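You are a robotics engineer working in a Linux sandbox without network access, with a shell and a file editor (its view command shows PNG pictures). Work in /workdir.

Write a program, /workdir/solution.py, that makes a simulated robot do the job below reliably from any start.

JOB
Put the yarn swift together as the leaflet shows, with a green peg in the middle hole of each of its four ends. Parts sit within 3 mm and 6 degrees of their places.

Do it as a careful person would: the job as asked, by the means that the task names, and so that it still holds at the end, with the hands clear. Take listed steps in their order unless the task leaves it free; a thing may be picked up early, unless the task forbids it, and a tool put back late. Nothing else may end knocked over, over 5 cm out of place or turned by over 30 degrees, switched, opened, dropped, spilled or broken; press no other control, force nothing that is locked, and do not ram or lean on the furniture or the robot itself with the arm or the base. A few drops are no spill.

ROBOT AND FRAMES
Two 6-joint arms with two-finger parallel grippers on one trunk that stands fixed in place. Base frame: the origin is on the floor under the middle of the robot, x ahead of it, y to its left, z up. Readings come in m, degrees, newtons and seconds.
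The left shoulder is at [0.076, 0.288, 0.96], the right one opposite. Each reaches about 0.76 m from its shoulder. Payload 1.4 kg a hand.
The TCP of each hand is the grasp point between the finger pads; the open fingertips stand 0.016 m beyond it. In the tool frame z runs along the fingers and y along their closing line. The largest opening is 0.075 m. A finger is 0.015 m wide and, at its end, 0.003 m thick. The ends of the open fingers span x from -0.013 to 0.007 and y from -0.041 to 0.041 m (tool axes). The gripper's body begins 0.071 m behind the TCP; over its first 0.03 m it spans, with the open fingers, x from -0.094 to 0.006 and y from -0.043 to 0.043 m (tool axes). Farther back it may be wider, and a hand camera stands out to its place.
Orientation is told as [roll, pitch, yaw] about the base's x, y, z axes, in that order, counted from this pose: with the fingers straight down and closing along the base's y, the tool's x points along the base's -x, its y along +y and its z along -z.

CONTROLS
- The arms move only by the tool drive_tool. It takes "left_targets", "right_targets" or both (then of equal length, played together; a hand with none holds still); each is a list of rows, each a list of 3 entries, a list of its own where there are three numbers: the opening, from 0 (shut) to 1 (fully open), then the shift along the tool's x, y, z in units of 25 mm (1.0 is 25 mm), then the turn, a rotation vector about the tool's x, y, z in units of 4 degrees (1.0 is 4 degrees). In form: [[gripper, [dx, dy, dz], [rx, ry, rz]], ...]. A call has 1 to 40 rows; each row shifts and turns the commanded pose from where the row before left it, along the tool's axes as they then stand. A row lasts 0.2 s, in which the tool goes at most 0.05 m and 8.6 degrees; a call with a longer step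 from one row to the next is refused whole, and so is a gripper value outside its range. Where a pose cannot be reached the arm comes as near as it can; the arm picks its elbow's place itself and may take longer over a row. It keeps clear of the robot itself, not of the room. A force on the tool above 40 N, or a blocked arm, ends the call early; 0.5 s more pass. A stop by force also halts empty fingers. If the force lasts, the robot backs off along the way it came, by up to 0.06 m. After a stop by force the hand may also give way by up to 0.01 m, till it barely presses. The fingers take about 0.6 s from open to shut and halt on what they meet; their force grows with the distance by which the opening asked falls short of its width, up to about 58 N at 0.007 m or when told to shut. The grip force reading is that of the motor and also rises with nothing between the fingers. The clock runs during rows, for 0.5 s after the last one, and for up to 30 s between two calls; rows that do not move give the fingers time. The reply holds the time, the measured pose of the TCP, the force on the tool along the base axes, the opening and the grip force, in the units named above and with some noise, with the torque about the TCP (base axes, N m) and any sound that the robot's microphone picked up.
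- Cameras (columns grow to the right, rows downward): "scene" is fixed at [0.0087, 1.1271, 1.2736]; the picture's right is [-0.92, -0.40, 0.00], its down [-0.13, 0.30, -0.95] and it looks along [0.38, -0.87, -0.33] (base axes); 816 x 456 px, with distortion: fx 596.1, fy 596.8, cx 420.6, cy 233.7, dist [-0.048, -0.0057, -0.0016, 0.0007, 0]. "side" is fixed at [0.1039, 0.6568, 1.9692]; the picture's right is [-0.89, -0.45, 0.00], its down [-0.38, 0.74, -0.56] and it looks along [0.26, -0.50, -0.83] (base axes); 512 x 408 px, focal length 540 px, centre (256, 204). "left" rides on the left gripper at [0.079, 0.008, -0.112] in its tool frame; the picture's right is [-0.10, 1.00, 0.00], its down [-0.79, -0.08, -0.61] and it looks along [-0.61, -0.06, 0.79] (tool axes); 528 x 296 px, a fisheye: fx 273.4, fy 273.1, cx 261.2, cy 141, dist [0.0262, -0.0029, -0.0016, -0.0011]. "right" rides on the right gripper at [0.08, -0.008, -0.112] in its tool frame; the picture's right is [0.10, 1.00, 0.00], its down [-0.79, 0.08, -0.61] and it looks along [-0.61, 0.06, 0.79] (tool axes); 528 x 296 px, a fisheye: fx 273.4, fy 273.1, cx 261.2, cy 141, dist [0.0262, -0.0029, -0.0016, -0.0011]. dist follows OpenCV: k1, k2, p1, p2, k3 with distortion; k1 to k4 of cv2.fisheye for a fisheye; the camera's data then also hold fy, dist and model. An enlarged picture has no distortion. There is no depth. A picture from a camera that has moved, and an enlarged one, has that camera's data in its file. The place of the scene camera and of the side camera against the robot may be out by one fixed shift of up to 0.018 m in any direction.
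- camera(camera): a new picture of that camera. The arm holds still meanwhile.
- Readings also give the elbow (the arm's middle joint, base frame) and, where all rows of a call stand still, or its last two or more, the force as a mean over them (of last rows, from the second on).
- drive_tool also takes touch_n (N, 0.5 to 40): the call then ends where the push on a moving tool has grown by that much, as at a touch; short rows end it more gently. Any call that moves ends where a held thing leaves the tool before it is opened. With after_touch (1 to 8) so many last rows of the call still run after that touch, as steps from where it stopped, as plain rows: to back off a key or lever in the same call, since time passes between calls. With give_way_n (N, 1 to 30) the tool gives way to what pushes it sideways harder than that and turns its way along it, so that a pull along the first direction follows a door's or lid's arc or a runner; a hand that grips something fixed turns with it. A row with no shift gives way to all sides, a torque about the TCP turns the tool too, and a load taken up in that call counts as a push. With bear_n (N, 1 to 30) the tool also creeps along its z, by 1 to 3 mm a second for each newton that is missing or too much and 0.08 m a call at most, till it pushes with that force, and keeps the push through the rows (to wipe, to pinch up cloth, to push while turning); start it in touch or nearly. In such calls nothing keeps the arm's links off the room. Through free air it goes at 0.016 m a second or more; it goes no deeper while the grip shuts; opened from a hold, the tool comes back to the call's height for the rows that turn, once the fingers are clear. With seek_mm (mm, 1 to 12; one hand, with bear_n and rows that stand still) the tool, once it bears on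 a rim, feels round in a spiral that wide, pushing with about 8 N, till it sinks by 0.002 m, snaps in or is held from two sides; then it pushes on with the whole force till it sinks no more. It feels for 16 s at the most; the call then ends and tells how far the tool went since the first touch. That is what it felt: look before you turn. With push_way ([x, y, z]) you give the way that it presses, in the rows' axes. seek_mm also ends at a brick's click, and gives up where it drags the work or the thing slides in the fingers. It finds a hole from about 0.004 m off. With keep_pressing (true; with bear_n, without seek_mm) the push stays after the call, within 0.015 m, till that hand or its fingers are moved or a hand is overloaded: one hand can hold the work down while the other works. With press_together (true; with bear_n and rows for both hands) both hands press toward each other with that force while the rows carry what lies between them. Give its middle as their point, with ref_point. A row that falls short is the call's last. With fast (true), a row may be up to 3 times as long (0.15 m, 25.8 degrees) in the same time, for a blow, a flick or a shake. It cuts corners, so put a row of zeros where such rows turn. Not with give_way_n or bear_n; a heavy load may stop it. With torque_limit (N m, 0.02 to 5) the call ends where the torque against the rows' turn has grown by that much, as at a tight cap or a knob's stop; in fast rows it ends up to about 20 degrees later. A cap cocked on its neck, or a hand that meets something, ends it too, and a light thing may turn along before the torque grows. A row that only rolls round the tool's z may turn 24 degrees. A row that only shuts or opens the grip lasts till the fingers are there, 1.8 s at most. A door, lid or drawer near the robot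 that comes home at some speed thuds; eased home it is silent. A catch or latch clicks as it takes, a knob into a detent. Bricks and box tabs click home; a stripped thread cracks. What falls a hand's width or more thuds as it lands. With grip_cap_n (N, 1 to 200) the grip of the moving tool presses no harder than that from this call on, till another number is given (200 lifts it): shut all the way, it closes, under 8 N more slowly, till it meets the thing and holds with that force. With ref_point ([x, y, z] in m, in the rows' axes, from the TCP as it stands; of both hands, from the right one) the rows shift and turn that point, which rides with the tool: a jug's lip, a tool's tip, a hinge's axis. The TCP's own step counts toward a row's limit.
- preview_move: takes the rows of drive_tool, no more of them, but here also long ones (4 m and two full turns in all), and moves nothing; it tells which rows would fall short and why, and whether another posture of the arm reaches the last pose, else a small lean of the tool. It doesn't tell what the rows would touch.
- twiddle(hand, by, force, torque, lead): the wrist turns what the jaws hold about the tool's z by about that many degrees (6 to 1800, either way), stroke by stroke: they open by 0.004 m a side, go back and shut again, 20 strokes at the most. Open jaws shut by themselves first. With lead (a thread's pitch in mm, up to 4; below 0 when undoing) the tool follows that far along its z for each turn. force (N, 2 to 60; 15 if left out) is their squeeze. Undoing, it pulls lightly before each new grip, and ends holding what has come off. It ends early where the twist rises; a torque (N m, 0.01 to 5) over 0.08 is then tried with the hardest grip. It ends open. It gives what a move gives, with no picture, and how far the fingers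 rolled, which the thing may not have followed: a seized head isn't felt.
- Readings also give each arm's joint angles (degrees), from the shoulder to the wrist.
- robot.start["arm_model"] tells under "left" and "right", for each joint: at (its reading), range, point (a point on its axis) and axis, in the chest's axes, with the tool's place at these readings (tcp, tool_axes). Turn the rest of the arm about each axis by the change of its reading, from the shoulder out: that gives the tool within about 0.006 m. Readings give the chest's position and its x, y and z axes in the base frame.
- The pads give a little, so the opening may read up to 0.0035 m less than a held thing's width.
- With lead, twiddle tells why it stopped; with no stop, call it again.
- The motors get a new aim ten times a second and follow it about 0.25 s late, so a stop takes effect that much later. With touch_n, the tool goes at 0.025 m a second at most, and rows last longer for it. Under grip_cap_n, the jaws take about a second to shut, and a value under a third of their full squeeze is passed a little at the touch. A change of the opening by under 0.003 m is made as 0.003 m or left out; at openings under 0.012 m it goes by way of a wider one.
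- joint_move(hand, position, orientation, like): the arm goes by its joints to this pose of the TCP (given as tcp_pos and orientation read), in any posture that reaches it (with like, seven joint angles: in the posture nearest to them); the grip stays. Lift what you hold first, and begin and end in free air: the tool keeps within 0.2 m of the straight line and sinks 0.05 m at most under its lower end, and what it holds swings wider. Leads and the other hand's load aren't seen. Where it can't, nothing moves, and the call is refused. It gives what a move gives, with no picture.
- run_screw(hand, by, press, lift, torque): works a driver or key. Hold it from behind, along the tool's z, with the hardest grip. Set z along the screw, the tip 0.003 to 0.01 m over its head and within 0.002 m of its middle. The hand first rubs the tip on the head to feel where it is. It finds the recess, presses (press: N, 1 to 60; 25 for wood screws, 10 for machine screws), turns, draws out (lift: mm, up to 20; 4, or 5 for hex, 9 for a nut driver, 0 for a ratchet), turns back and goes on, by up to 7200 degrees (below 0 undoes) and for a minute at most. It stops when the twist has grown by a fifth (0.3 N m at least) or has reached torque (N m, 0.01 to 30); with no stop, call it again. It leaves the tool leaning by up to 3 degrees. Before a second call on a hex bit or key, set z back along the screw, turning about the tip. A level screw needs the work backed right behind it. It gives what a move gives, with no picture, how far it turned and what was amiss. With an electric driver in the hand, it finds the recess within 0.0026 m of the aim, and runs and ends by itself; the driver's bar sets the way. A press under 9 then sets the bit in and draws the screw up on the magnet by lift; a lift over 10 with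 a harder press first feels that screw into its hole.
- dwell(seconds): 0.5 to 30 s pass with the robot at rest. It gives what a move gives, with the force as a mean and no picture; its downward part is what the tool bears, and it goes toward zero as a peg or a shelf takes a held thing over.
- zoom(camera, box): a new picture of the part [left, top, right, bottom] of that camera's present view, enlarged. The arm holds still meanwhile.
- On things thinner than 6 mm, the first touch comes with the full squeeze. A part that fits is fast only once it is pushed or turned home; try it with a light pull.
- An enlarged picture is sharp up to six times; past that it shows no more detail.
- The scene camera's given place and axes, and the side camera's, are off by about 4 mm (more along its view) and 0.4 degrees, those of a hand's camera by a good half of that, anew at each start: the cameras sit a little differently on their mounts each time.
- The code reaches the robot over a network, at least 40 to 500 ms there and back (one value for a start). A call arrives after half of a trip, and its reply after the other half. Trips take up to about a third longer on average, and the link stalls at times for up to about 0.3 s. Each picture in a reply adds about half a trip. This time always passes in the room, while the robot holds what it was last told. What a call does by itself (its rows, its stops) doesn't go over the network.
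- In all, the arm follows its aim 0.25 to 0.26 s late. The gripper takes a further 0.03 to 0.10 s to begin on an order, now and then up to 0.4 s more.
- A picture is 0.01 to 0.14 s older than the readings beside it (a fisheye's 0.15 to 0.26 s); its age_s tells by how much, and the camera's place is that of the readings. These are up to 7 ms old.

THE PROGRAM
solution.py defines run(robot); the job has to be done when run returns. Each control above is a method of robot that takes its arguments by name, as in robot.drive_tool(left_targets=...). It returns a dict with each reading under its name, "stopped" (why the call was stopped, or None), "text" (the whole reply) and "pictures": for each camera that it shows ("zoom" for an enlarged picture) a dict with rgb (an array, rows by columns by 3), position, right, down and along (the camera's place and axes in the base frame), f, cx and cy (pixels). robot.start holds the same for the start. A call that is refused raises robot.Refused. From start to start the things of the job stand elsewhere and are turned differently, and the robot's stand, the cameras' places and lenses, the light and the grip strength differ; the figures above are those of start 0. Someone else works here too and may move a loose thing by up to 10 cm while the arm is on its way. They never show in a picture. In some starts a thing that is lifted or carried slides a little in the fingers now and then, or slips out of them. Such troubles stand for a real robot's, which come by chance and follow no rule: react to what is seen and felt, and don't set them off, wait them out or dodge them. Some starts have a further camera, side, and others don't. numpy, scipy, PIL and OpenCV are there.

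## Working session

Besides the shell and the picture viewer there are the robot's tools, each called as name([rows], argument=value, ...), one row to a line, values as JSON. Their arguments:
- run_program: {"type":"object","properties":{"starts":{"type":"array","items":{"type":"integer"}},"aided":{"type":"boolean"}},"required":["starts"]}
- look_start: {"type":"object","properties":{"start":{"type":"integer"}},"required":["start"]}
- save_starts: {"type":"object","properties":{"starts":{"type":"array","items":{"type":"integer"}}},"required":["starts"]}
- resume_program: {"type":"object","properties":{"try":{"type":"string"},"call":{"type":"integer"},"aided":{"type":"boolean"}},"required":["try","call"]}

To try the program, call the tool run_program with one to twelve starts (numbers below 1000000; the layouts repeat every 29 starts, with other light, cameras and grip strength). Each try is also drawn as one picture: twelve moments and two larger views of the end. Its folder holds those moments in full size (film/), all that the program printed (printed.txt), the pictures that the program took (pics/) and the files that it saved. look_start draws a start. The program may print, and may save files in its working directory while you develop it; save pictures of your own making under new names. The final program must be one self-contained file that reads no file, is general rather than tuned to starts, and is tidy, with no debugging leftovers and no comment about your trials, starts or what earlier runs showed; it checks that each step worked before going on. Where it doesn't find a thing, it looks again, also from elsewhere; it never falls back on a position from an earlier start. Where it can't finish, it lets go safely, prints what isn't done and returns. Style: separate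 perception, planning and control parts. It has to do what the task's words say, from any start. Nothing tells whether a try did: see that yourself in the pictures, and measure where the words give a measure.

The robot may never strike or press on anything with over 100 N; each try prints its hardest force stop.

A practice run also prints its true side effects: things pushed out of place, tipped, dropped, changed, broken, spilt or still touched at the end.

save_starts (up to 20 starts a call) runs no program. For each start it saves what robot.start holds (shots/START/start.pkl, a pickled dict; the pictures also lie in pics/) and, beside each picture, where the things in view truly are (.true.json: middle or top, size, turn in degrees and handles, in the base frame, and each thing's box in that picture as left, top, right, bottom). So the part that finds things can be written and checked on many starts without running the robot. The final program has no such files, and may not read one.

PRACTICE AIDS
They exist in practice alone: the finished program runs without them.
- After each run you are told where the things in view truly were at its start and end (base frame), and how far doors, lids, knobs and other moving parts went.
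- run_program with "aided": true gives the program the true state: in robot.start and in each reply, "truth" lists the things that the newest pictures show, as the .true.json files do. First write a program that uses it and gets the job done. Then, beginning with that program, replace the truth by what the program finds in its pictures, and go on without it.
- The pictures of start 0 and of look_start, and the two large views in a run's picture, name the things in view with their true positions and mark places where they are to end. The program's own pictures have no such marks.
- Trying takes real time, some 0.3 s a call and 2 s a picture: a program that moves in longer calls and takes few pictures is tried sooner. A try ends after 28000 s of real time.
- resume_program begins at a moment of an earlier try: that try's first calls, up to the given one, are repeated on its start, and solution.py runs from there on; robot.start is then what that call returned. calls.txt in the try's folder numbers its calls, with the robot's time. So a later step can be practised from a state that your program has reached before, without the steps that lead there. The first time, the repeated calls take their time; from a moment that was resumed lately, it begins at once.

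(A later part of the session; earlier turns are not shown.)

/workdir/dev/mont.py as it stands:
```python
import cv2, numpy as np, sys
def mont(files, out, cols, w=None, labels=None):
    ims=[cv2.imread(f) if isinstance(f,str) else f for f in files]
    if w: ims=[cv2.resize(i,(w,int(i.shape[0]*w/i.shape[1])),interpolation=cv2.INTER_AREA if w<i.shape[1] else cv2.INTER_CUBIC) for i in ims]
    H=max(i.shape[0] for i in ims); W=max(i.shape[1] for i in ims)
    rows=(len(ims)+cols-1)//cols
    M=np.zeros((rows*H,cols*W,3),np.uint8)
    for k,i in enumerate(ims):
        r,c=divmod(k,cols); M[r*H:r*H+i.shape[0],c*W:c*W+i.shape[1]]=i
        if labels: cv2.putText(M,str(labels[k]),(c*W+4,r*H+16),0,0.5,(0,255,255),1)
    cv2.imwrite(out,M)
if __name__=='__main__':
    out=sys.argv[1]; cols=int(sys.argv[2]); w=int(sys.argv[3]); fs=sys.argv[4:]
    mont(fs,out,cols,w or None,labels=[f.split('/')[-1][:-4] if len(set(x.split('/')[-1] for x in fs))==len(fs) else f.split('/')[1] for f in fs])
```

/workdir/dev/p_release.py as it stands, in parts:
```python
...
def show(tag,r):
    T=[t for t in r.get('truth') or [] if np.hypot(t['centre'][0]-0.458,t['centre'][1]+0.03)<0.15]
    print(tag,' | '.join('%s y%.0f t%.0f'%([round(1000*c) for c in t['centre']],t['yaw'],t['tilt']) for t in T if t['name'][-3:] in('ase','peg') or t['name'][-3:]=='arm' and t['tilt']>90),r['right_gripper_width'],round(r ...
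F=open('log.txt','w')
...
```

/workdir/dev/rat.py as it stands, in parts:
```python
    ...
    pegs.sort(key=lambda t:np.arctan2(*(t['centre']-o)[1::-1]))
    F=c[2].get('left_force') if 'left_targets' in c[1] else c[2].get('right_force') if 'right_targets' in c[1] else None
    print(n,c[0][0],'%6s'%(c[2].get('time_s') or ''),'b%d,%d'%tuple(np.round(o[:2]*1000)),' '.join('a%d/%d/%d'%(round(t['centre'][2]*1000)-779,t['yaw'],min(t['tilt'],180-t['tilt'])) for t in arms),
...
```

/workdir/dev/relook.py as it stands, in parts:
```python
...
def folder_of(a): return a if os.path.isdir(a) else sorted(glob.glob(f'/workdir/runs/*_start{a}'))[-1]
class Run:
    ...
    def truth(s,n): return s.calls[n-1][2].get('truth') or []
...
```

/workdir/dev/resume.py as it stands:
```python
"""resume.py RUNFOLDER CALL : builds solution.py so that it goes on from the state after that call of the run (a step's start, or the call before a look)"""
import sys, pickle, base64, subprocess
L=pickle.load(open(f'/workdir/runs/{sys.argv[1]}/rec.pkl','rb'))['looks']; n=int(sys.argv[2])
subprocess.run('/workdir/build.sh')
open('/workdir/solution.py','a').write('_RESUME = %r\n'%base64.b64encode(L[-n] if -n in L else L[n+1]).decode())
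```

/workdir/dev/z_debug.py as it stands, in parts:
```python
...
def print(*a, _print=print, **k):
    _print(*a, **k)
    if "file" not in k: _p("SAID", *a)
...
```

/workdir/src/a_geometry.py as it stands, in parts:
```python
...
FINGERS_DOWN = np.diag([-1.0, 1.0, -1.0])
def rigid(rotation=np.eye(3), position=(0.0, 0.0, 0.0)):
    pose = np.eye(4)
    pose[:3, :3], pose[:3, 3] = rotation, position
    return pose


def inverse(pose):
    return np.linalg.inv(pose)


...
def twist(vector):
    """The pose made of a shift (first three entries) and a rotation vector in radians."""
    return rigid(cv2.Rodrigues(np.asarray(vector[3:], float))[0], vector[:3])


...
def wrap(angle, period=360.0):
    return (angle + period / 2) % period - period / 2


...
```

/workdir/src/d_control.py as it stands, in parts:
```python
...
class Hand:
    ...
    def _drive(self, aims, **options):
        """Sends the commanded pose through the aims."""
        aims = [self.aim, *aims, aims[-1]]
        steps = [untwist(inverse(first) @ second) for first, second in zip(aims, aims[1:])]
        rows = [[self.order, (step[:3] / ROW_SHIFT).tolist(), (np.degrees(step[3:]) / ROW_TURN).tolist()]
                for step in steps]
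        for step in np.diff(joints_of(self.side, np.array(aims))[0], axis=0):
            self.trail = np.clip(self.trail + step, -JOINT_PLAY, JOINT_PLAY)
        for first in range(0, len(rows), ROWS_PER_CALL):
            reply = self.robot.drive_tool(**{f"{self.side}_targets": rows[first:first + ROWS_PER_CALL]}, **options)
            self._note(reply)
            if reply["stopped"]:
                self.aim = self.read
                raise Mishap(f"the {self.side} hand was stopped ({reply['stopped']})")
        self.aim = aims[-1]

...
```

View /workdir/runs/035_start36/film.png

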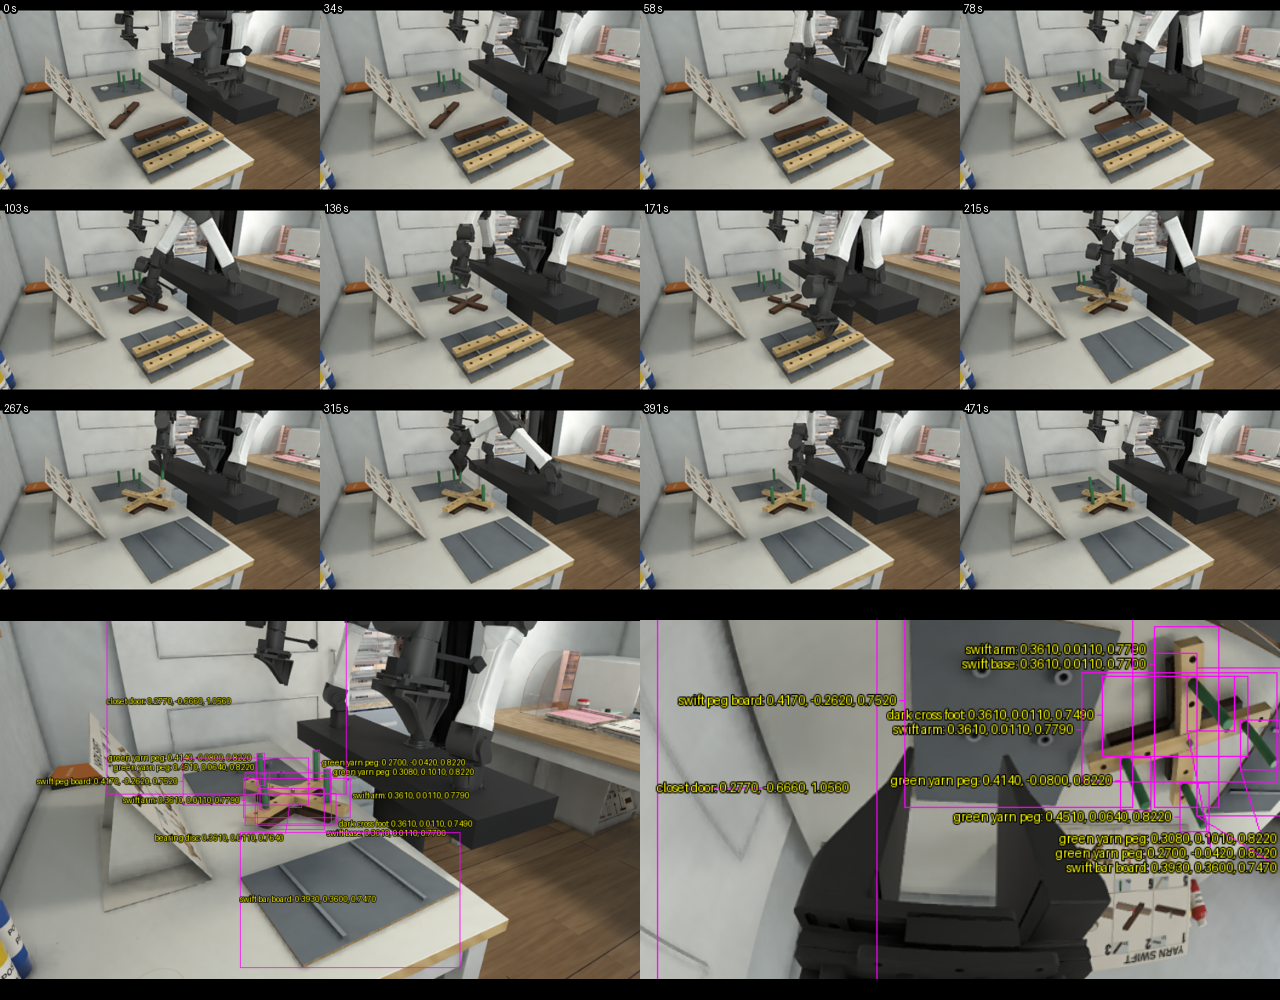

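```bash
cd /workdir; cat dev/xrun.sh; cat dev/x_base.py; cat dev/x1.py; cat dev/x3.py; for r in 028 029 030 031; do echo == $r; grep -E "^X|END" runs/${r}_start10/trace.txt | cut -c1-150 | head -40; done
```

```text
#!/bin/sh
# xrun.sh RUNFOLDER CALL experiment.py
cd /workdir; python3 dev/resume.py $1 $2; cat dev/x_base.py dev/$3 >> solution.py; python3 -c "import ast;ast.parse(open('/workdir/solution.py').read())"
def show(tag):
    r=_STATE["last"]; T=r.get("truth") or []
    b=[t for t in T if t['name'].endswith('base')]
    if not b: return _p(tag,'no base')
    o=np.array(b[0]['centre']); arms=[t for t in T if t['name'].endswith('swift arm')]
    pegs=[t for t in T if 'yarn peg' in t['name'] and np.linalg.norm((t['centre']-o)[:2])<0.2]
    pegs.sort(key=lambda t:np.arctan2(*(t['centre']-o)[1::-1]))
    _p('X',_STATE['call'],tag,r.get('time_s') or '','b%d,%d'%tuple(np.round(o[:2]*1000)),' '.join('a%d/%d/%d'%(round(t['centre'][2]*1000)-779,t['yaw'],min(t['tilt'],180-t['tilt'])) for t in arms),
       ' '.join('p%d/%d/%d'%(round(t['centre'][2]*1000)-822,t['yaw'],t['tilt']) for t in pegs),*[s[0]+_f(r[s+'_force'],0) for s in SIDES if s+'_force' in r])
def watch(b,tag,n=3):
    for k in range(n): b.hand.wait(0.5); show(tag)
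Builder.withdraw=lambda self: None
def experiment(b):
    hand, scene = b.hand, b.scene
    step=[s for s in b.steps if s.name=="fourth peg"][0]
    end=(b.level_seat(step)@shift(x=0.02*np.sign(step.place[0,3])))[:3,3]
    yaw=yaw_of(scene.place_of("lower arm"))+90
    yaw=wrap(yaw,180)
    tool=level(*end,yaw)@grip_at(0,0,10)
    hand.set_opening(0.0)
    b.travel(raised(tool,0.04)); b.look(); show('above')
    hand.nudge(raised(tool,0.01)); b.look()
    for depth,n in ((0.003,8),(0.003,1),(0.005,1),(0.008,8),(0.008,1),(0.012,1),(0.012,1)):
        hand.move(raised(tool,0.02)); hand.move(raised(tool,0.01))
        hand.nudge(raised(tool,-depth),pace=0.002); show('press %.1f at %.1f'%(depth*1000,1000*(hand.pose-tool)[2,3]))
        hand._drive([raised(hand.aim,0.024*(k+1)/n) for k in range(n)]); show('snap %d'%n)
        watch(b,'  wait',2)
Builder.build=experiment
def experiment(b):
    for side in SIDES: b.use(side)
    for side in ("right","left"):
        hand=b.use(side)
        for x,y in [(0.45,0.3),(0.36,0.28),(0.58,0.32),(0.72,0.4),(0.6,0.05),(0.45,0.03),(0.33,0.03)]:
            b.travel(overview(hand.arm,(x,y*SIDES[side])))
            _LOOKS[_STATE["call"]+1]=_dumps((b,(),{},None))
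            hand.picture(b.reckoning,WIDE_VIEW)
Builder.build=experiment
== 028
X 3 above  b350,-62 a0/-97/0 a0/-8/0 p0/-33/0 p0/-35/0 p0/-18/0
X 6 press 0.0 424.1 b350,-62 a0/-97/0 a0/-8/0 p0/-33/0 p0/-35/0 p0/-18/0 l[1 -0 -0] r[-1 -0 0]
X 7 snap 425.1 b350,-62 a0/-97/0 a0/-8/0 p0/-33/0 p0/-35/0 p0/-18/0 l[0 0 0] r[-1 -1 -1]
X 8   wait 426.2 b350,-62 a0/-97/0 a0/-8/0 p0/-33/0 p0/-35/0 p0/-18/0 l[-0 0 1] r[-0 0 0]
X 9   wait 427.3 b350,-62 a0/-97/0 a0/-8/0 p0/-33/0 p0/-35/0 p0/-18/0 l[0 -1 0] r[0 0 -0]
X 12 press 1.5 431.2 b350,-62 a0/-97/0 a0/-8/0 p0/-33/0 p0/-35/0 p0/-18/0 l[-1 -1 -0] r[-0 -0 -0]
X 13 snap 432.2 b350,-62 a0/-97/0 a0/-8/0 p0/-33/0 p0/-35/0 p0/-18/0 l[-0 -1 -0] r[-0 -1 -1]
X 14   wait 433.4 b350,-62 a0/-97/0 a0/-8/0 p0/-33/0 p0/-35/0 p0/-18/0 l[0 -0 0] r[-1 -0 -0]
X 15   wait 434.5 b350,-62 a0/-97/0 a0/-8/0 p0/-33/0 p0/-35/0 p0/-18/0 l[0 0 -0] r[0 -1 -1]
X 18 press 3.0 438.8 b350,-62 a0/-98/0 a0/-8/0 p0/-33/0 p0/-35/0 p0/-18/0 l[-0 -0 -0] r[-2 0 0]
X 19 snap 439.8 b350,-62 a0/-98/0 a0/-8/0 p0/-33/0 p0/-35/0 p0/-18/0 l[-0 0 1] r[-0 0 -1]
X 20   wait 440.9 b350,-62 a0/-98/0 a0/-8/0 p0/-33/0 p0/-35/0 p0/-18/0 l[-1 -0 -0] r[0 1 -0]
X 21   wait 442.0 b350,-62 a0/-98/0 a0/-8/0 p0/-33/0 p0/-35/0 p0/-18/0 l[1 0 1] r[-0 1 0]
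X 24 press 5.0 446.3 b350,-62 a0/-98/0 a0/-8/0 p0/-33/0 p0/-35/0 p0/-18/0 l[0 -1 -1] r[-0 -0 0]
X 25 snap 447.3 b350,-62 a0/-98/0 a0/-8/0 p0/-33/0 p0/-35/0 p0/-18/0 l[-0 -0 -0] r[-0 0 0]
X 26   wait 448.4 b350,-62 a0/-98/0 a0/-8/0 p0/-33/0 p0/-35/0 p0/-18/0 l[-0 1 1] r[-0 -0 -1]
X 27   wait 449.5 b350,-62 a0/-98/0 a0/-8/0 p0/-33/0 p0/-35/0 p0/-18/0 l[-0 0 0] r[1 0 -2]
X 30 press 5.0 453.8 b350,-62 a0/-98/0 a0/-8/0 p0/-33/0 p1/-35/0 p0/-18/0 l[0 1 0] r[-1 0 1]
X 31 snap 454.8 b350,-62 a0/-98/0 a0/-8/0 p0/-33/0 p0/-35/0 p0/-18/0 l[-0 0 -0] r[0 -0 -1]
X 32   wait 456.0 b350,-62 a0/-98/0 a0/-8/0 p0/-33/0 p0/-35/0 p0/-18/0 l[-0 1 -0] r[-0 -0 -1]
X 33   wait 457.1 b350,-62 a0/-98/0 a0/-8/0 p0/-33/0 p0/-35/0 p0/-18/0 l[0 -0 -0] r[-0 0 -1]
END real 48s cpu 4s calls 33
== 029
X 3 above  b350,-62 a0/-97/0 a0/-8/0 p0/-33/0 p0/-35/0 p0/-18/0
X 8 press 3.0 at -3.6 426.5 b350,-62 a0/-97/0 a0/-8/0 p0/-33/0 p0/-35/0 p0/-18/0 l[-0 -1 0] r[-0 1 0]
X 9 snap 8 429.0 b350,-62 a0/-97/0 a0/-8/0 p0/-33/0 p0/-35/0 p0/-18/0 l[-0 1 1] r[0 0 -0]
X 10   wait 430.1 b350,-62 a0/-97/0 a0/-8/0 p0/-33/0 p0/-35/0 p0/-18/0 l[-0 0 0] r[0 0 -0]
X 11   wait 431.2 b350,-62 a0/-97/0 a0/-8/0 p0/-33/0 p0/-35/0 p0/-18/0 l[-0 0 0] r[-0 -0 0]
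X 14 press 3.0 at -3.2 435.7 b350,-62 a0/-97/0 a0/-8/0 p0/-33/0 p0/-35/0 p0/-18/0 l[-1 -0 -0] r[-0 -1 0]
X 15 snap 1 436.7 b350,-62 a0/-97/0 a0/-8/0 p0/-33/0 p0/-35/0 p0/-18/0 l[0 -1 1] r[1 -0 -0]
X 16   wait 437.8 b350,-62 a0/-97/0 a0/-8/0 p0/-33/0 p0/-35/0 p0/-18/0 l[0 0 -0] r[0 0 -1]
X 17   wait 438.9 b350,-62 a0/-97/0 a0/-8/0 p0/-33/0 p0/-35/0 p0/-18/0 l[0 -0 -0] r[0 1 0]
X 20 press 5.0 at -4.8 443.6 b350,-62 a0/-97/1 a0/-8/0 p0/-33/0 p1/-35/1 p0/-18/0 l[0 -0 -0] r[-0 -1 1]
X 21 snap 1 444.6 b350,-62 a0/-97/0 a0/-8/0 p0/-33/0 p0/-35/0 p0/-18/0 l[-0 -0 -0] r[0 -2 -1]
X 22   wait 445.7 b350,-62 a0/-97/0 a0/-8/0 p0/-33/0 p0/-35/0 p0/-18/0 l[0 0 0] r[-0 0 -0]
X 23   wait 446.8 b350,-62 a0/-97/0 a0/-8/0 p0/-33/0 p0/-35/0 p0/-18/0 l[0 -0 -0] r[-0 0 -1]
X 26 press 8.0 at -6.5 451.9 b350,-62 a1/-97/2 a0/-8/1 p0/-33/1 p3/-35/2 p0/-18/1 l[0 -0 0] r[-0 0 1]
X 27 snap 8 454.3 b350,-62 a0/-97/0 a0/-8/0 p0/-33/0 p0/-35/0 p0/-18/0 l[0 -0 0] r[0 0 -0]
X 28   wait 455.4 b350,-62 a0/-97/0 a0/-8/0 p0/-33/0 p0/-35/0 p0/-18/0 l[-0 -1 0] r[0 0 -1]
X 29   wait 456.6 b350,-62 a0/-97/0 a0/-8/0 p0/-33/0 p0/-35/0 p0/-18/0 l[-1 -0 1] r[1 -0 -1]
X 32 press 8.0 at -7.8 461.6 b350,-62 a1/-97/2 a1/-8/2 p1/-33/2 p5/-35/2 p0/-18/2 l[-1 0 1] r[-0 0 1]
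X 33 snap 1 462.7 b352,-61 a0/-95/3 a2/-5/2 p0/-39/4 p2/-13/4 p4/-16/1 l[1 -0 0] r[0 0 -1]
X 34   wait 463.8 b349,-65 a2/-62/5 a2/28/4 p-5/-5/5 p9/-5/6 p1/-6/7 l[0 -1 0] r[-1 0 0]
X 35   wait 464.9 b355,-67 a0/-58/1 a1/32/3 p6/21/2 p-3/-2/5 p2/-2/2 l[-0 0 -1] r[-0 0 0]
X 38 press 12.0 at -13.1 470.4 b358,-57 a0/23/1 a1/114/3 p-2/101/2 p-57/-7/106 l[0 0 -0] r[-0 -0 1]
X 39 snap 1 471.4 b358,-54 a0/29/0 a3/119/1 p-74/-145/90 p2/152/3 l[-1 -0 0] r[-1 1 -1]
X 40   wait 472.5 b357,-56 a0/34/0 a1/124/5 p-74/34/90 p4/157/8 l[1 0 0] r[0 0 -0]
X 41   wait 473.6 b359,-60 a0/37/0 a1/127/2 p-74/-146/90 p-2/161/2 l[0 0 -0] r[-1 0 -1]
X 44 press 12.0 at -12.4 479.1 b362,-69 a0/52/0 a0/141/0 p-74/-146/90 p0/-72/0 l[0 0 0] r[-0 -0 1]
X 45 snap 1 480.1 b362,-69 a0/52/0 a0/141/0 p-74/-146/90 p0/-72/0 l[-1 0 -0] r[0 1 -0]
X 46   wait 481.2 b362,-69 a0/52/0 a0/141/0 p-74/-146/90 p0/-72/0 l[-0 1 0] r[-0 1 -0]
X 47   wait 482.4 b362,-69 a0/52/0 a0/141/0 p-74/-146/90 p0/-72/0 l[-0 2 0] r[-0 -1 0]
END real 138s cpu 2s calls 47
== 030
X 6 over  b350,-62 a0/-97/0 a0/-8/0 p0/-33/0 p0/-35/0 p0/-18/0
X 9 over  b350,-62 a0/-97/0 a0/-8/0 p0/-33/0 p0/-35/0 p0/-18/0
X 19 touch  b350,-62 a0/-97/0 a0/-8/0 p0/-33/0 p0/-35/0 p0/-18/0
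X 20 clamped 464.7 b350,-62 a0/-97/0 a0/-8/0 p0/-33/0 p0/-35/0 p0/-18/0 l[-0 0 -0] r[0 0 -0]
X hand off [-186.3 -16.2 24.4][1.6 22.6 50.3]
X 24 above  b350,-62 a0/-97/0 a0/-8/0 p0/-33/0 p0/-35/0 p0/-18/0
X 27 press 8.0 at -7.7 474.8 b350,-62 a1/-97/2 a1/-8/2 p1/-33/2 p5/-35/2 p0/-17/2 l[-1 -0 -2] r[0 -0 1]
X 28 snap 1 475.8 b350,-63 a0/-96/0 a1/-7/3 p0/-24/5 p0/-40/1 p4/-19/3 l[-0 -0 -0] r[-0 1 -1]
X 29   wait 476.9 b350,-62 a0/-82/1 a1/8/2 p6/-5/5 p-1/-26/2 p-1/-26/3 l[-0 -0 0] r[0 -0 -1]
X 30   wait 478.0 b348,-58 a2/-116/0 a4/-27/2 p1/-128/4 p17/-60/6 p7/-34/1 l[-1 1 -1] r[0 0 -1]
X 33 press 12.0 at -11.7 482.3 b344,-53 a1/-82/1 a2/7/1 p4/-5/3 p2/-119/2 p-74/144/90 l[0 0 -0] r[-0 0 1]
X 34 snap 1 483.3 b349,-52 a0/-76/0 a1/13/2 p4/1/4 p0/-110/4 p-74/144/90 l[-0 -1 -1] r[-0 1 -1]
X 35   wait 484.4 b336,-54 a0/-65/1 a3/25/4 p12/36/3 p-5/-67/6 p-74/144/90 l[0 -0 0] r[0 0 0]
X 36   wait 485.6 b334,-57 a0/-13/1 a2/77/4 p10/88/6 p-5/-21/5 p-74/144/90 l[-0 1 -1] r[1 1 -1]
X 39 press 16.0 at -16.0 490.0 b336,-62 a1/-36/2 a2/53/3 p-1/87/4 p7/-48/5 p-74/144/90 l[-1 -0 0] r[-1 0 -0]
X 40 snap 1 491.1 b329,-66 a0/-30/0 a1/60/2 p4/93/1 p-68/149/90 p-74/144/90 l[1 0 -0] r[-0 -0 0]
X 41   wait 492.2 b329,-65 a0/-35/0 a0/55/0 p0/84/1 p-68/149/90 p-74/144/90 l[-0 0 -0] r[0 1 -0]
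X 42   wait 493.3 b329,-65 a0/-35/0 a0/55/0 p0/84/0 p-68/149/90 p-74/144/90 l[0 0 -1] r[-0 -0 -0]
X 45 press 22.0 at -21.7 497.9 b329,-65 a0/-35/0 a0/55/0 p0/84/0 p-68/149/90 p-74/144/90 l[1 0 0] r[1 0 1]
X 46 snap 1 499.0 b329,-65 a0/-35/0 a0/55/0 p0/84/0 p-68/149/90 p-74/144/90 l[0 -1 0] r[0 0 -1]
X 47   wait 500.1 b329,-65 a0/-35/0 a0/55/0 p0/84/0 p-68/149/90 p-74/144/90 l[0 0 -1] r[-0 0 0]
X 48   wait 501.2 b329,-65 a0/-35/0 a0/55/0 p0/84/0 p-68/149/90 p-74/144/90 l[0 -1 -0] r[-1 0 0]
X 49 unclamped 503.0 b329,-65 a0/-35/0 a0/55/0 p0/84/0 p-68/149/90 p-74/144/90 l[-1 -0 0] r[-1 -0 0]
X 50   wait 504.1 b329,-65 a0/-35/0 a0/55/0 p0/84/0 p-68/149/90 p-74/144/90 l[-1 -0 -0] r[-1 1 -1]
X 51   wait 505.2 b329,-65 a0/-35/0 a0/55/0 p0/84/0 p-68/149/90 p-74/144/90 l[-1 1 -1] r[-1 1 0]
END real 160s cpu 3s calls 51
== 031
X 4 over  b350,-62 a0/-97/0 a0/-8/0 p0/-33/0 p0/-35/0 p0/-18/0
X 6 over  b350,-62 a0/-97/0 a0/-8/0 p0/-33/0 p0/-35/0 p0/-18/0
X 12 touch  b350,-62 a0/-97/0 a0/-8/0 p0/-33/0 p0/-35/0 p0/-18/0
X 13 clamped 435.1 b350,-62 a0/-97/0 a0/-8/0 p0/-33/0 p0/-35/0 p0/-18/0 l[-2 3 13] r[0 -0 0]
X hand off [-2.9 -0.4 0.5][0.2 -0.3 -0.1]
X 17 above  b350,-62 a0/-98/0 a0/-8/0 p0/-33/0 p0/-35/0 p0/-18/0
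X 20 press 8.0 at -4.4 445.2 b350,-62 a0/-98/0 a0/-8/0 p0/-33/0 p1/-35/0 p0/-18/0 l[-3 3 11] r[-0 0 3]
X 21 snap 1 446.2 b350,-62 a0/-98/0 a0/-8/0 p0/-33/0 p0/-35/0 p0/-18/0 l[-3 2 12] r[1 1 0]
X 22   wait 447.4 b350,-62 a0/-98/0 a0/-8/0 p0/-33/0 p0/-35/0 p0/-18/0 l[-3 3 12] r[-0 -0 -0]
X 23   wait 448.5 b350,-62 a0/-98/0 a0/-8/0 p0/-33/0 p0/-35/0 p0/-18/0 l[-3 3 13] r[-0 1 -0]
X 26 press 12.0 at -5.7 452.8 b351,-62 a0/-98/1 a0/-8/1 p0/-33/1 p2/-35/1 p0/-18/1 l[-3 3 13] r[-2 -0 5]
X 27 snap 1 453.8 b351,-62 a0/-98/0 a0/-8/0 p0/-33/0 p0/-36/0 p0/-18/0 l[-3 3 12] r[1 0 -1]
X 28   wait 454.9 b351,-62 a0/-98/0 a0/-8/0 p0/-33/0 p0/-36/0 p0/-18/0 l[-2 3 12] r[-1 -0 0]
X 29   wait 456.0 b351,-62 a0/-98/0 a0/-8/0 p0/-33/0 p0/-36/0 p0/-18/0 l[-4 2 11] r[-1 1 -0]
X 32 press 16.0 at -7.6 460.5 b351,-62 a1/-98/2 a0/-8/2 p0/-34/2 p4/-36/2 p1/-18/2 l[-4 4 14] r[-2 -1 6]
X 33 snap 1 461.5 b353,-64 a0/-107/2 a0/-17/1 p2/-53/2 p5/-74/4 p0/-73/4 l[-0 1 6] r[1 0 -0]
X 34   wait 462.6 b355,-65 a0/-120/2 a1/-31/0 p2/-64/3 p-1/-109/3 p4/-87/2 l[2 -2 6] r[1 1 0]
X 35   wait 463.7 b365,-72 a0/-107/1 a1/-17/1 p-1/-51/1 p-1/-96/5 p3/-88/2 l[-3 4 12] r[-0 0 -1]
END real 199s cpu 4s calls 36
```

```bash
cd /workdir/dev; cat common.py; sed -n 1,60p relook.py; cat > t50.py <<'E'
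from relook import *
for s,ns in (('34',(364,366,368,370)),('42',(244,246,248,250)),('14',(330,332,334,336)),('40',(341,343,345,347))):
    R=Run(folder_of(s))
    for n in ns:
        c=R.calls[n-1]; rows=c[1]['right_targets']; prev=[x for x in R.calls[:n-1] if x[0]=='drive_tool'][-1]
        rd=lambda r:rigid(Rotation.from_euler('xyz',r['right_orientation'],degrees=True).as_matrix()@FINGERS_DOWN,r['right_tcp_pos'])
        P=rd(prev[2]); T=P.copy(); out=[]
        tip=inverse(P)@np.r_[P[:3,3]+(0,0,-0.065),1]
        for g,d,r in rows:
            T=T@twist(np.r_[np.array(d)*0.025,np.radians(np.array(r)*4)])
            out.append(np.round(1000*((T-P)@tip)[:3],1).tolist())
        print(s,n,'cmd',out[:-1],'got',np.round(1000*((rd(c[2])-P)@tip)[:3],1),'dj',np.round(np.subtract(c[2]['right_joint angles'],prev[2]['right_joint angles']),1), [l for l in c[2] if 'sound' in l])
E
python3 t50.py
```

```text
import sys, pickle, time, glob, os
sys.path.insert(0,'/workdir/dev')
from mont import mont
for _f in sorted(glob.glob('/workdir/src/[a-z]_*.py')):
    exec(compile(open(_f).read(), _f, 'exec'))
np.set_printoptions(precision=2, suppress=True, linewidth=170)
def rpose(r,h): return rigid(Rotation.from_euler('xyz', r[h+'_orientation'], degrees=True).as_matrix() @ FINGERS_DOWN, r[h+'_tcp_pos'])
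def overlay(pic, items, others=(), S=1.5, gain=170):
    im=cv2.resize(np.clip(pic.rgb[...,::-1]*gain,0,255).astype(np.uint8),None,fx=S,fy=S,interpolation=cv2.INTER_CUBIC)
    for k,it in enumerate(items):
        e,o=visible_edges(pic,it,list(items)+list(others))
        if not len(e): continue
        f=match_edges(pic,it.pose,e,o,2.0); P=carry(it.pose,e['point']); miss=edge_equations(pic,P,f)[0]
        for u,g in zip(pic.project(P)[0],f.valid&(abs(miss)<1.2)):
            cv2.circle(im,tuple(((u+0.5)*S-0.5).round().astype(int)),1,(255,255,0) if g else (0,0,255),-1)
        cv2.putText(im,'%.2f/%d'%(it.support,it.seen),(5,40+18*k),0,0.5,(0,255,255),1)
    return im
"""relook.py RUN call[:fit] ... : repeats these looks with the present source from the recorded state; overlays them"""
from common import *
def folder_of(a): return a if os.path.isdir(a) else sorted(glob.glob(f'/workdir/runs/*_start{a}'))[-1]
class Run:
    def __init__(s,folder):
        s.folder=folder; D=pickle.load(open(folder+'/rec.pkl','rb')); s.start,s.calls,s.looks=D['start'],D['calls'],D['looks']
        files=sorted(glob.glob(folder+'/pics/*_zoom.png'),key=lambda f:int(os.path.basename(f).split('_')[0]))
        s.files=dict(zip([n+1 for n,c in enumerate(s.calls) if c[0]=='zoom'][::-1],files[::-1]))
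    def zoom(s,**k):
        r=dict(s.calls[s.n-1][2]); r['pictures']={'zoom':dict(r['pictures']['zoom'],rgb=cv2.imread(s.files[s.n])[...,::-1])}; return r
    def builder(s,n):
        import io,zlib
        s.n=n
        class U(pickle.Unpickler):
            def persistent_load(u,k): return s if k=='robot' else globals()[k]
        b,a,k,step=U(io.BytesIO(zlib.decompress(s.looks[n]))).load()
        return b,dict(args=a,kw=k,step=step)
    def look(s,n,**over):
        """(builder, seen, fits, picture)"""
        b,L=s.builder(n); G=fit.__globals__; inner=G['fit']; fits=[]; pics=[]
        def spy(picture,items,others=()):
            r=inner(picture,items,others); fits.append((picture,items,others,r)); return r
        G['fit']=spy; take=b.hand.picture; b.hand.picture=lambda *a:(pics.append(take(*a)),pics[0])[1]
        try: seen=b.look(*L['args'],**{**L['kw'],**over})
        finally: G['fit']=inner
        return b,seen,fits,pics[0].moved(b.hand.pose@inverse(pics[0].tool))
    def truth(s,n): return s.calls[n-1][2].get('truth') or []
if __name__=='__main__':
    ims=[]; R=None
    for a in sys.argv[1:]:
        if a.startswith('s') or a.startswith('runs'): R=Run(folder_of(a[1:] if a[0]=='s' else a)); continue
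        n=int(a.split(':')[0]); b,seen,fits,q=R.look(n)
        print(n,sorted(seen),len(fits),' | '.join(' '.join('%.2f/%d'%(i.support,i.seen) for i in f[3][1]) for f in fits[-6:]))
        if ':' in a:
            p,items,others,(q,res)=fits[int(a.split(':')[1])]; im=overlay(q,res,others,S=1)
        else: im=overlay(q,[b.scene.things[k] for k in seen],[v for k,v in b.scene.things.items() if k not in seen and v.shape is not BOARD],S=1)
        cv2.putText(im,a,(5,18),0,0.6,(0,255,0),2); ims.append(im)
    mont(ims,'/workdir/dev/m1.png',min(3,len(ims)))
34 364 cmd [[1.1, -0.2, 2.3], [2.2, -0.4, 4.6], [3.4, -0.4, 4.2]] got [ 2.1  0.7 -0.7] dj [ 0.1 -0.4  0.   0.9 -1.4  0.   0. ] []
34 366 cmd [[-0.8, 0.4, -1.8], [-1.5, 0.7, -3.5], [-2.2, -0.1, -3.3]] got [-0.4  0.2 -0.5] dj [ 0.2  0.3  0.  -0.5  0.6  0.4  0.1] []
34 368 cmd [[-0.6, -0.4, -1.1], [-0.8, -0.8, -2.6], [-1.0, -1.1, -4.0]] got [-0.2 -1.4 -2.9] dj [-0.1  0.4  0.  -0.1  0.  -0.1 -0.4] []
34 370 cmd [[-0.1, 0.1, 0.0], [0.3, -0.1, -1.1]] got [ 0.2  0.6 -0.5] dj [-0.3  0.   0.   0.2 -0.4 -0.5  0. ] []
42 244 cmd [[-0.3, -0.9, -2.6], [-0.7, -1.7, -5.2], [1.2, -1.2, -5.6]] got [3.8 0.1 0.6] dj [-0.1  0.4  0.  -0.6 -0.1  0.2 -0.2] []
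42 246 cmd [[-0.6, 0.9, 0.0], [-2.7, 0.4, -1.2]] got [-2.  -0.8 -2.7] dj [ 0.   0.3  0.   0.   0.3 -0.1  0. ] []
42 248 cmd [[-0.6, 0.1, -1.2], [-1.0, 0.7, -2.4]] got [-0.4  0.6 -1. ] dj [ 0.1  0.   0.   0.1 -0.2  0.   0. ] []
42 250 cmd [[-0.2, -0.1, -0.7], [-0.5, 0.5, -1.8]] got [ 1.4  0.4 -0.9] dj [ 0.   0.2  0.  -0.1 -0.3  0.2  0.4] []
14 330 cmd [[0.1, -0.1, 0.0], [0.6, 0.5, -0.1]] got [ 1.   0.4 -0.7] dj [ 0.1  0.3  0.  -0.4  0.1  0.3 -0.1] []
14 332 cmd [[-1.1, 0.5, -1.2], [-1.7, 1.2, -3.4]] got [-1.4  0.5 -1.8] dj [ 0.1  0.1  0.   0.1 -0.1 -0.2 -0.2] []
14 334 cmd [[1.1, 0.2, 2.6], [2.1, 0.4, 5.3], [2.3, 1.1, 4.1]] got [1.3 0.7 0. ] dj [ 0.  -0.3  0.   0.7 -0.9  0.   0.1] []
14 336 cmd [[-0.6, -0.4, -2.0], [-1.1, -0.8, -4.1], [-1.7, -0.9, -5.2]] got [-2.5  0.6 -2.1] dj [ 0.   0.3  0.   0.   0.3 -0.2  0.6] []
40 341 cmd [[-0.5, -0.0, -1.1]] got [ 0.1 -0.2 -0.2] dj [-0.1  0.   0.   0.   0.   0.   0. ] []
40 343 cmd [[-0.6, 0.8, 0.0], [-0.9, 0.8, -1.1]] got [-0.5  0.8 -0.6] dj [ 0.2  0.1  0.   0.1 -0.1  0.   0.1] []
40 345 cmd [[0.6, -0.8, 0.0], [0.4, -0.8, -1.1]] got [-0.4 -0.  -1. ] dj [ 0.   0.   0.   0.3 -0.3  0.1  0.4] []
40 347 cmd [[0.6, 0.4, 1.1], [0.4, 0.7, 1.1]] got [ 0.2  0.2 -0.2] dj [ 0.   0.   0.   0.  -0.1  0.   0.1] []
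```

```bash
cd /workdir/dev; cat > t51.py <<'E'
"""per peg insertion: true peg height sequence with arm tilt / yaw change / base shift"""
from relook import *
import re
for f in sorted(glob.glob(f'/workdir/runs/{sys.argv[1]}_start*')):
    R=Run(f); txt=open(f+'/trace.txt').read()
    for k,blk in enumerate(txt.split('> plug_in')[1:]):
        blk=blk.split('> let_go')[0].split('SAID')[0]
        ns=[(int(m[1]),float(m[2])) for m in re.finditer(r'  #(\d+) .* h(-?[\d.]+) ',blk)]
        out=[]; last=None
        for n,h in ns:
            T=R.truth(n); b=[t for t in T if t['name'].endswith('base')]; arms=[t for t in T if t['name'].endswith('swift arm')]
            if not b or not arms or h>18.5: continue
            cur=(np.array(b[0]['centre'][:2])*1000,arms[0]['yaw']); tilt=max(min(t['tilt'],180-t['tilt']) for t in arms)
            s='%.1f'%h
            if tilt>=1: s+='T%d'%tilt
            if last is not None:
                d=np.linalg.norm(cur[0]-last[0]); y=wrap(cur[1]-last[1],90)
                if d>1.5: s+='B%d'%d
                if abs(y)>1.5: s+='Y%d'%y
            last=cur; out.append(s)
        print(f.split('start')[1],k+1,' '.join(out)[:170])
E
python3 t51.py 035
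```

```text
14 1 18.1 16.2 16.1T1 15.2 14.0 10.9 8.9 4.3 1.2
14 2 14.9 12.1 10.6 5.9 2.7 0.3T1 1.6
14 3 18.4 15.7 13.5 9.3 9.1 4.7 0.1
14 4 17.7 16.1 15.8 13.2T3B7Y-5 9.2T2B10Y9 10.0T1B5Y-5 5.8 1.7
15 1 17.2 17.2T1 16.5 15.9 14.4 10.6 7.4 4.5 0.3T1
15 2 18.3 16.1 15.3 13.4 8.7 5.3 3.6 1.3
15 3 15.4 13.6 10.3 7.6 5.0 1.5
15 4 18.3 18.4 17.8 16.3T1 13.6 10.4 5.4 4.4 1.1
16 1 16.0 16.0 13.8 12.1 7.8 6.6 3.8 0.0
16 2 17.4 16.5 16.4T2 16.3T2 15.0 13.6 10.2 6.8 4.4 0.6
16 3 17.5 16.9 17.2 18.5 16.9 14.6 11.2 8.4 1.5
16 4 17.7 17.0 16.1 14.8 11.3 7.5 4.7 2.4 0.2
17 1 18.3 18.2 17.8 18.5 18.2 14.0 11.0 5.0 0.7
17 2 14.8 14.3 9.9 8.1 5.8 1.8
17 3 17.7 18.0 14.8 10.9 7.0 4.0 0.7
17 4 17.8 16.1T1 14.7 11.3 10.0 6.6 2.6 0.7
30 1 18.4 15.9 15.5 13.8 11.0 5.6 3.4 2.5 0.4
30 2 18.3 16.5 15.9 13.2 11.0 8.3 5.3 1.7
30 3 18.5 13.6 10.6 6.1 4.6 2.7 0.1
30 4 16.6 16.1 14.6 12.3 9.4 5.9 2.8 1.4
32 1 17.0T1 17.1T1 14.5 11.7 7.8 3.4 1.7
32 2 18.3 15.7 13.6 11.2 6.5 5.7 1.8
32 3 17.0 16.6 16.0 14.6 13.6 9.8 4.9 2.5 0.2
32 4 17.0 15.8 14.5 10.3 8.7 3.9 1.4
33 1 17.3 15.9 15.8 14.3 11.6 9.1 3.8 3.4 0.2
33 2 17.2 16.6 16.2 14.3 10.7 7.6 5.1 2.8 -0.1
33 3 15.3 14.6 11.7 8.7 6.1 3.6 1.2
33 4 17.4 16.4 14.3 12.1 8.3 6.4 2.2
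34 1 18.5 18.3 17.7 15.9T1 14.2 12.0 9.5 6.6 3.2 0.5
34 2 17.3 17.7 17.4 14.9 13.7 10.0 6.8 3.5 0.2
34 3 15.9 15.9 14.4 12.7 8.5 5.0 2.3 0.5
34 4 18.5 16.2 12.0T2B5Y-7 12.3T5B7Y15 5.4T4B4 2.8T5B5Y31 2.8T5Y-5
34 5 17.6 16.4 16.5 16.0 14.9 12.1 8.4 4.4Y3 0.3Y4 2.0Y5 1.0Y5 1.6Y3 1.5Y5 0.7Y6 1.6Y5 1.1Y4 0.6Y5 1.3Y3 1.2Y3
36 1 17.1 15.4 14.2 11.8 7.3 5.4 3.2 0.2
36 2 17.0 15.8 14.0 11.5 9.5 4.9 1.3
36 3 16.5 17.5 17.9 14.5 11.0 9.0 6.2 3.0 0.7
36 4 17.9 17.4 16.6 14.6 11.9 6.6 5.2 2.2 0.2
37 1 18.3 17.4 16.0 14.2 10.5 8.3 6.2 1.2
37 2 17.5 17.7 18.0 17.9T1 13.5 9.3 8.8 4.6 1.2
37 3 18.1 15.8 14.5 10.5 9.1 5.7 1.7
37 4 17.1 17.7 17.5 15.4 15.4 15.2 13.4 9.2 7.3 4.1 0.5
40 1 16.4 16.2T2 15.8T1 14.2 9.3 4.1 3.7 0.7
40 2 17.8 17.9T1 18.4 18.0T1 17.8 17.7 17.7T2 17.8 17.6T1 17.8T1 17.7T1 17.8T1 17.8T1 17.9T2 17.8T2 17.7 16.8T2 10.5 9.9 6.3 2.0
40 3 17.1 17.4 16.0 16.1 15.9 15.9T1 12.6T3 11.2T1B8Y-5 7.7B8Y6 3.2B3 3.5Y2 0.1T1
40 4 16.7 15.4 14.7 12.4 8.0 6.2 2.4 1.6
42 1 16.3 15.2 14.6 11.9 8.4 6.5 1.6
42 2 17.9 13.8 12.4 9.7 7.9 4.4 1.2
42 3 17.8 18.1 18.0 18.1 17.1 16.2 17.5T5Y23
42 4 17.0 16.4 14.8 12.5 8.8 6.5Y-3 3.0Y-5 1.7Y-4 1.0Y-6 1.0Y-5 1.5Y-3 0.1Y-6
42 5 18.4 16.8 17.3 16.9 17.2 18.1 18.2 18.2 15.0 11.7 8.2 3.5 2.9 0.3T1
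```

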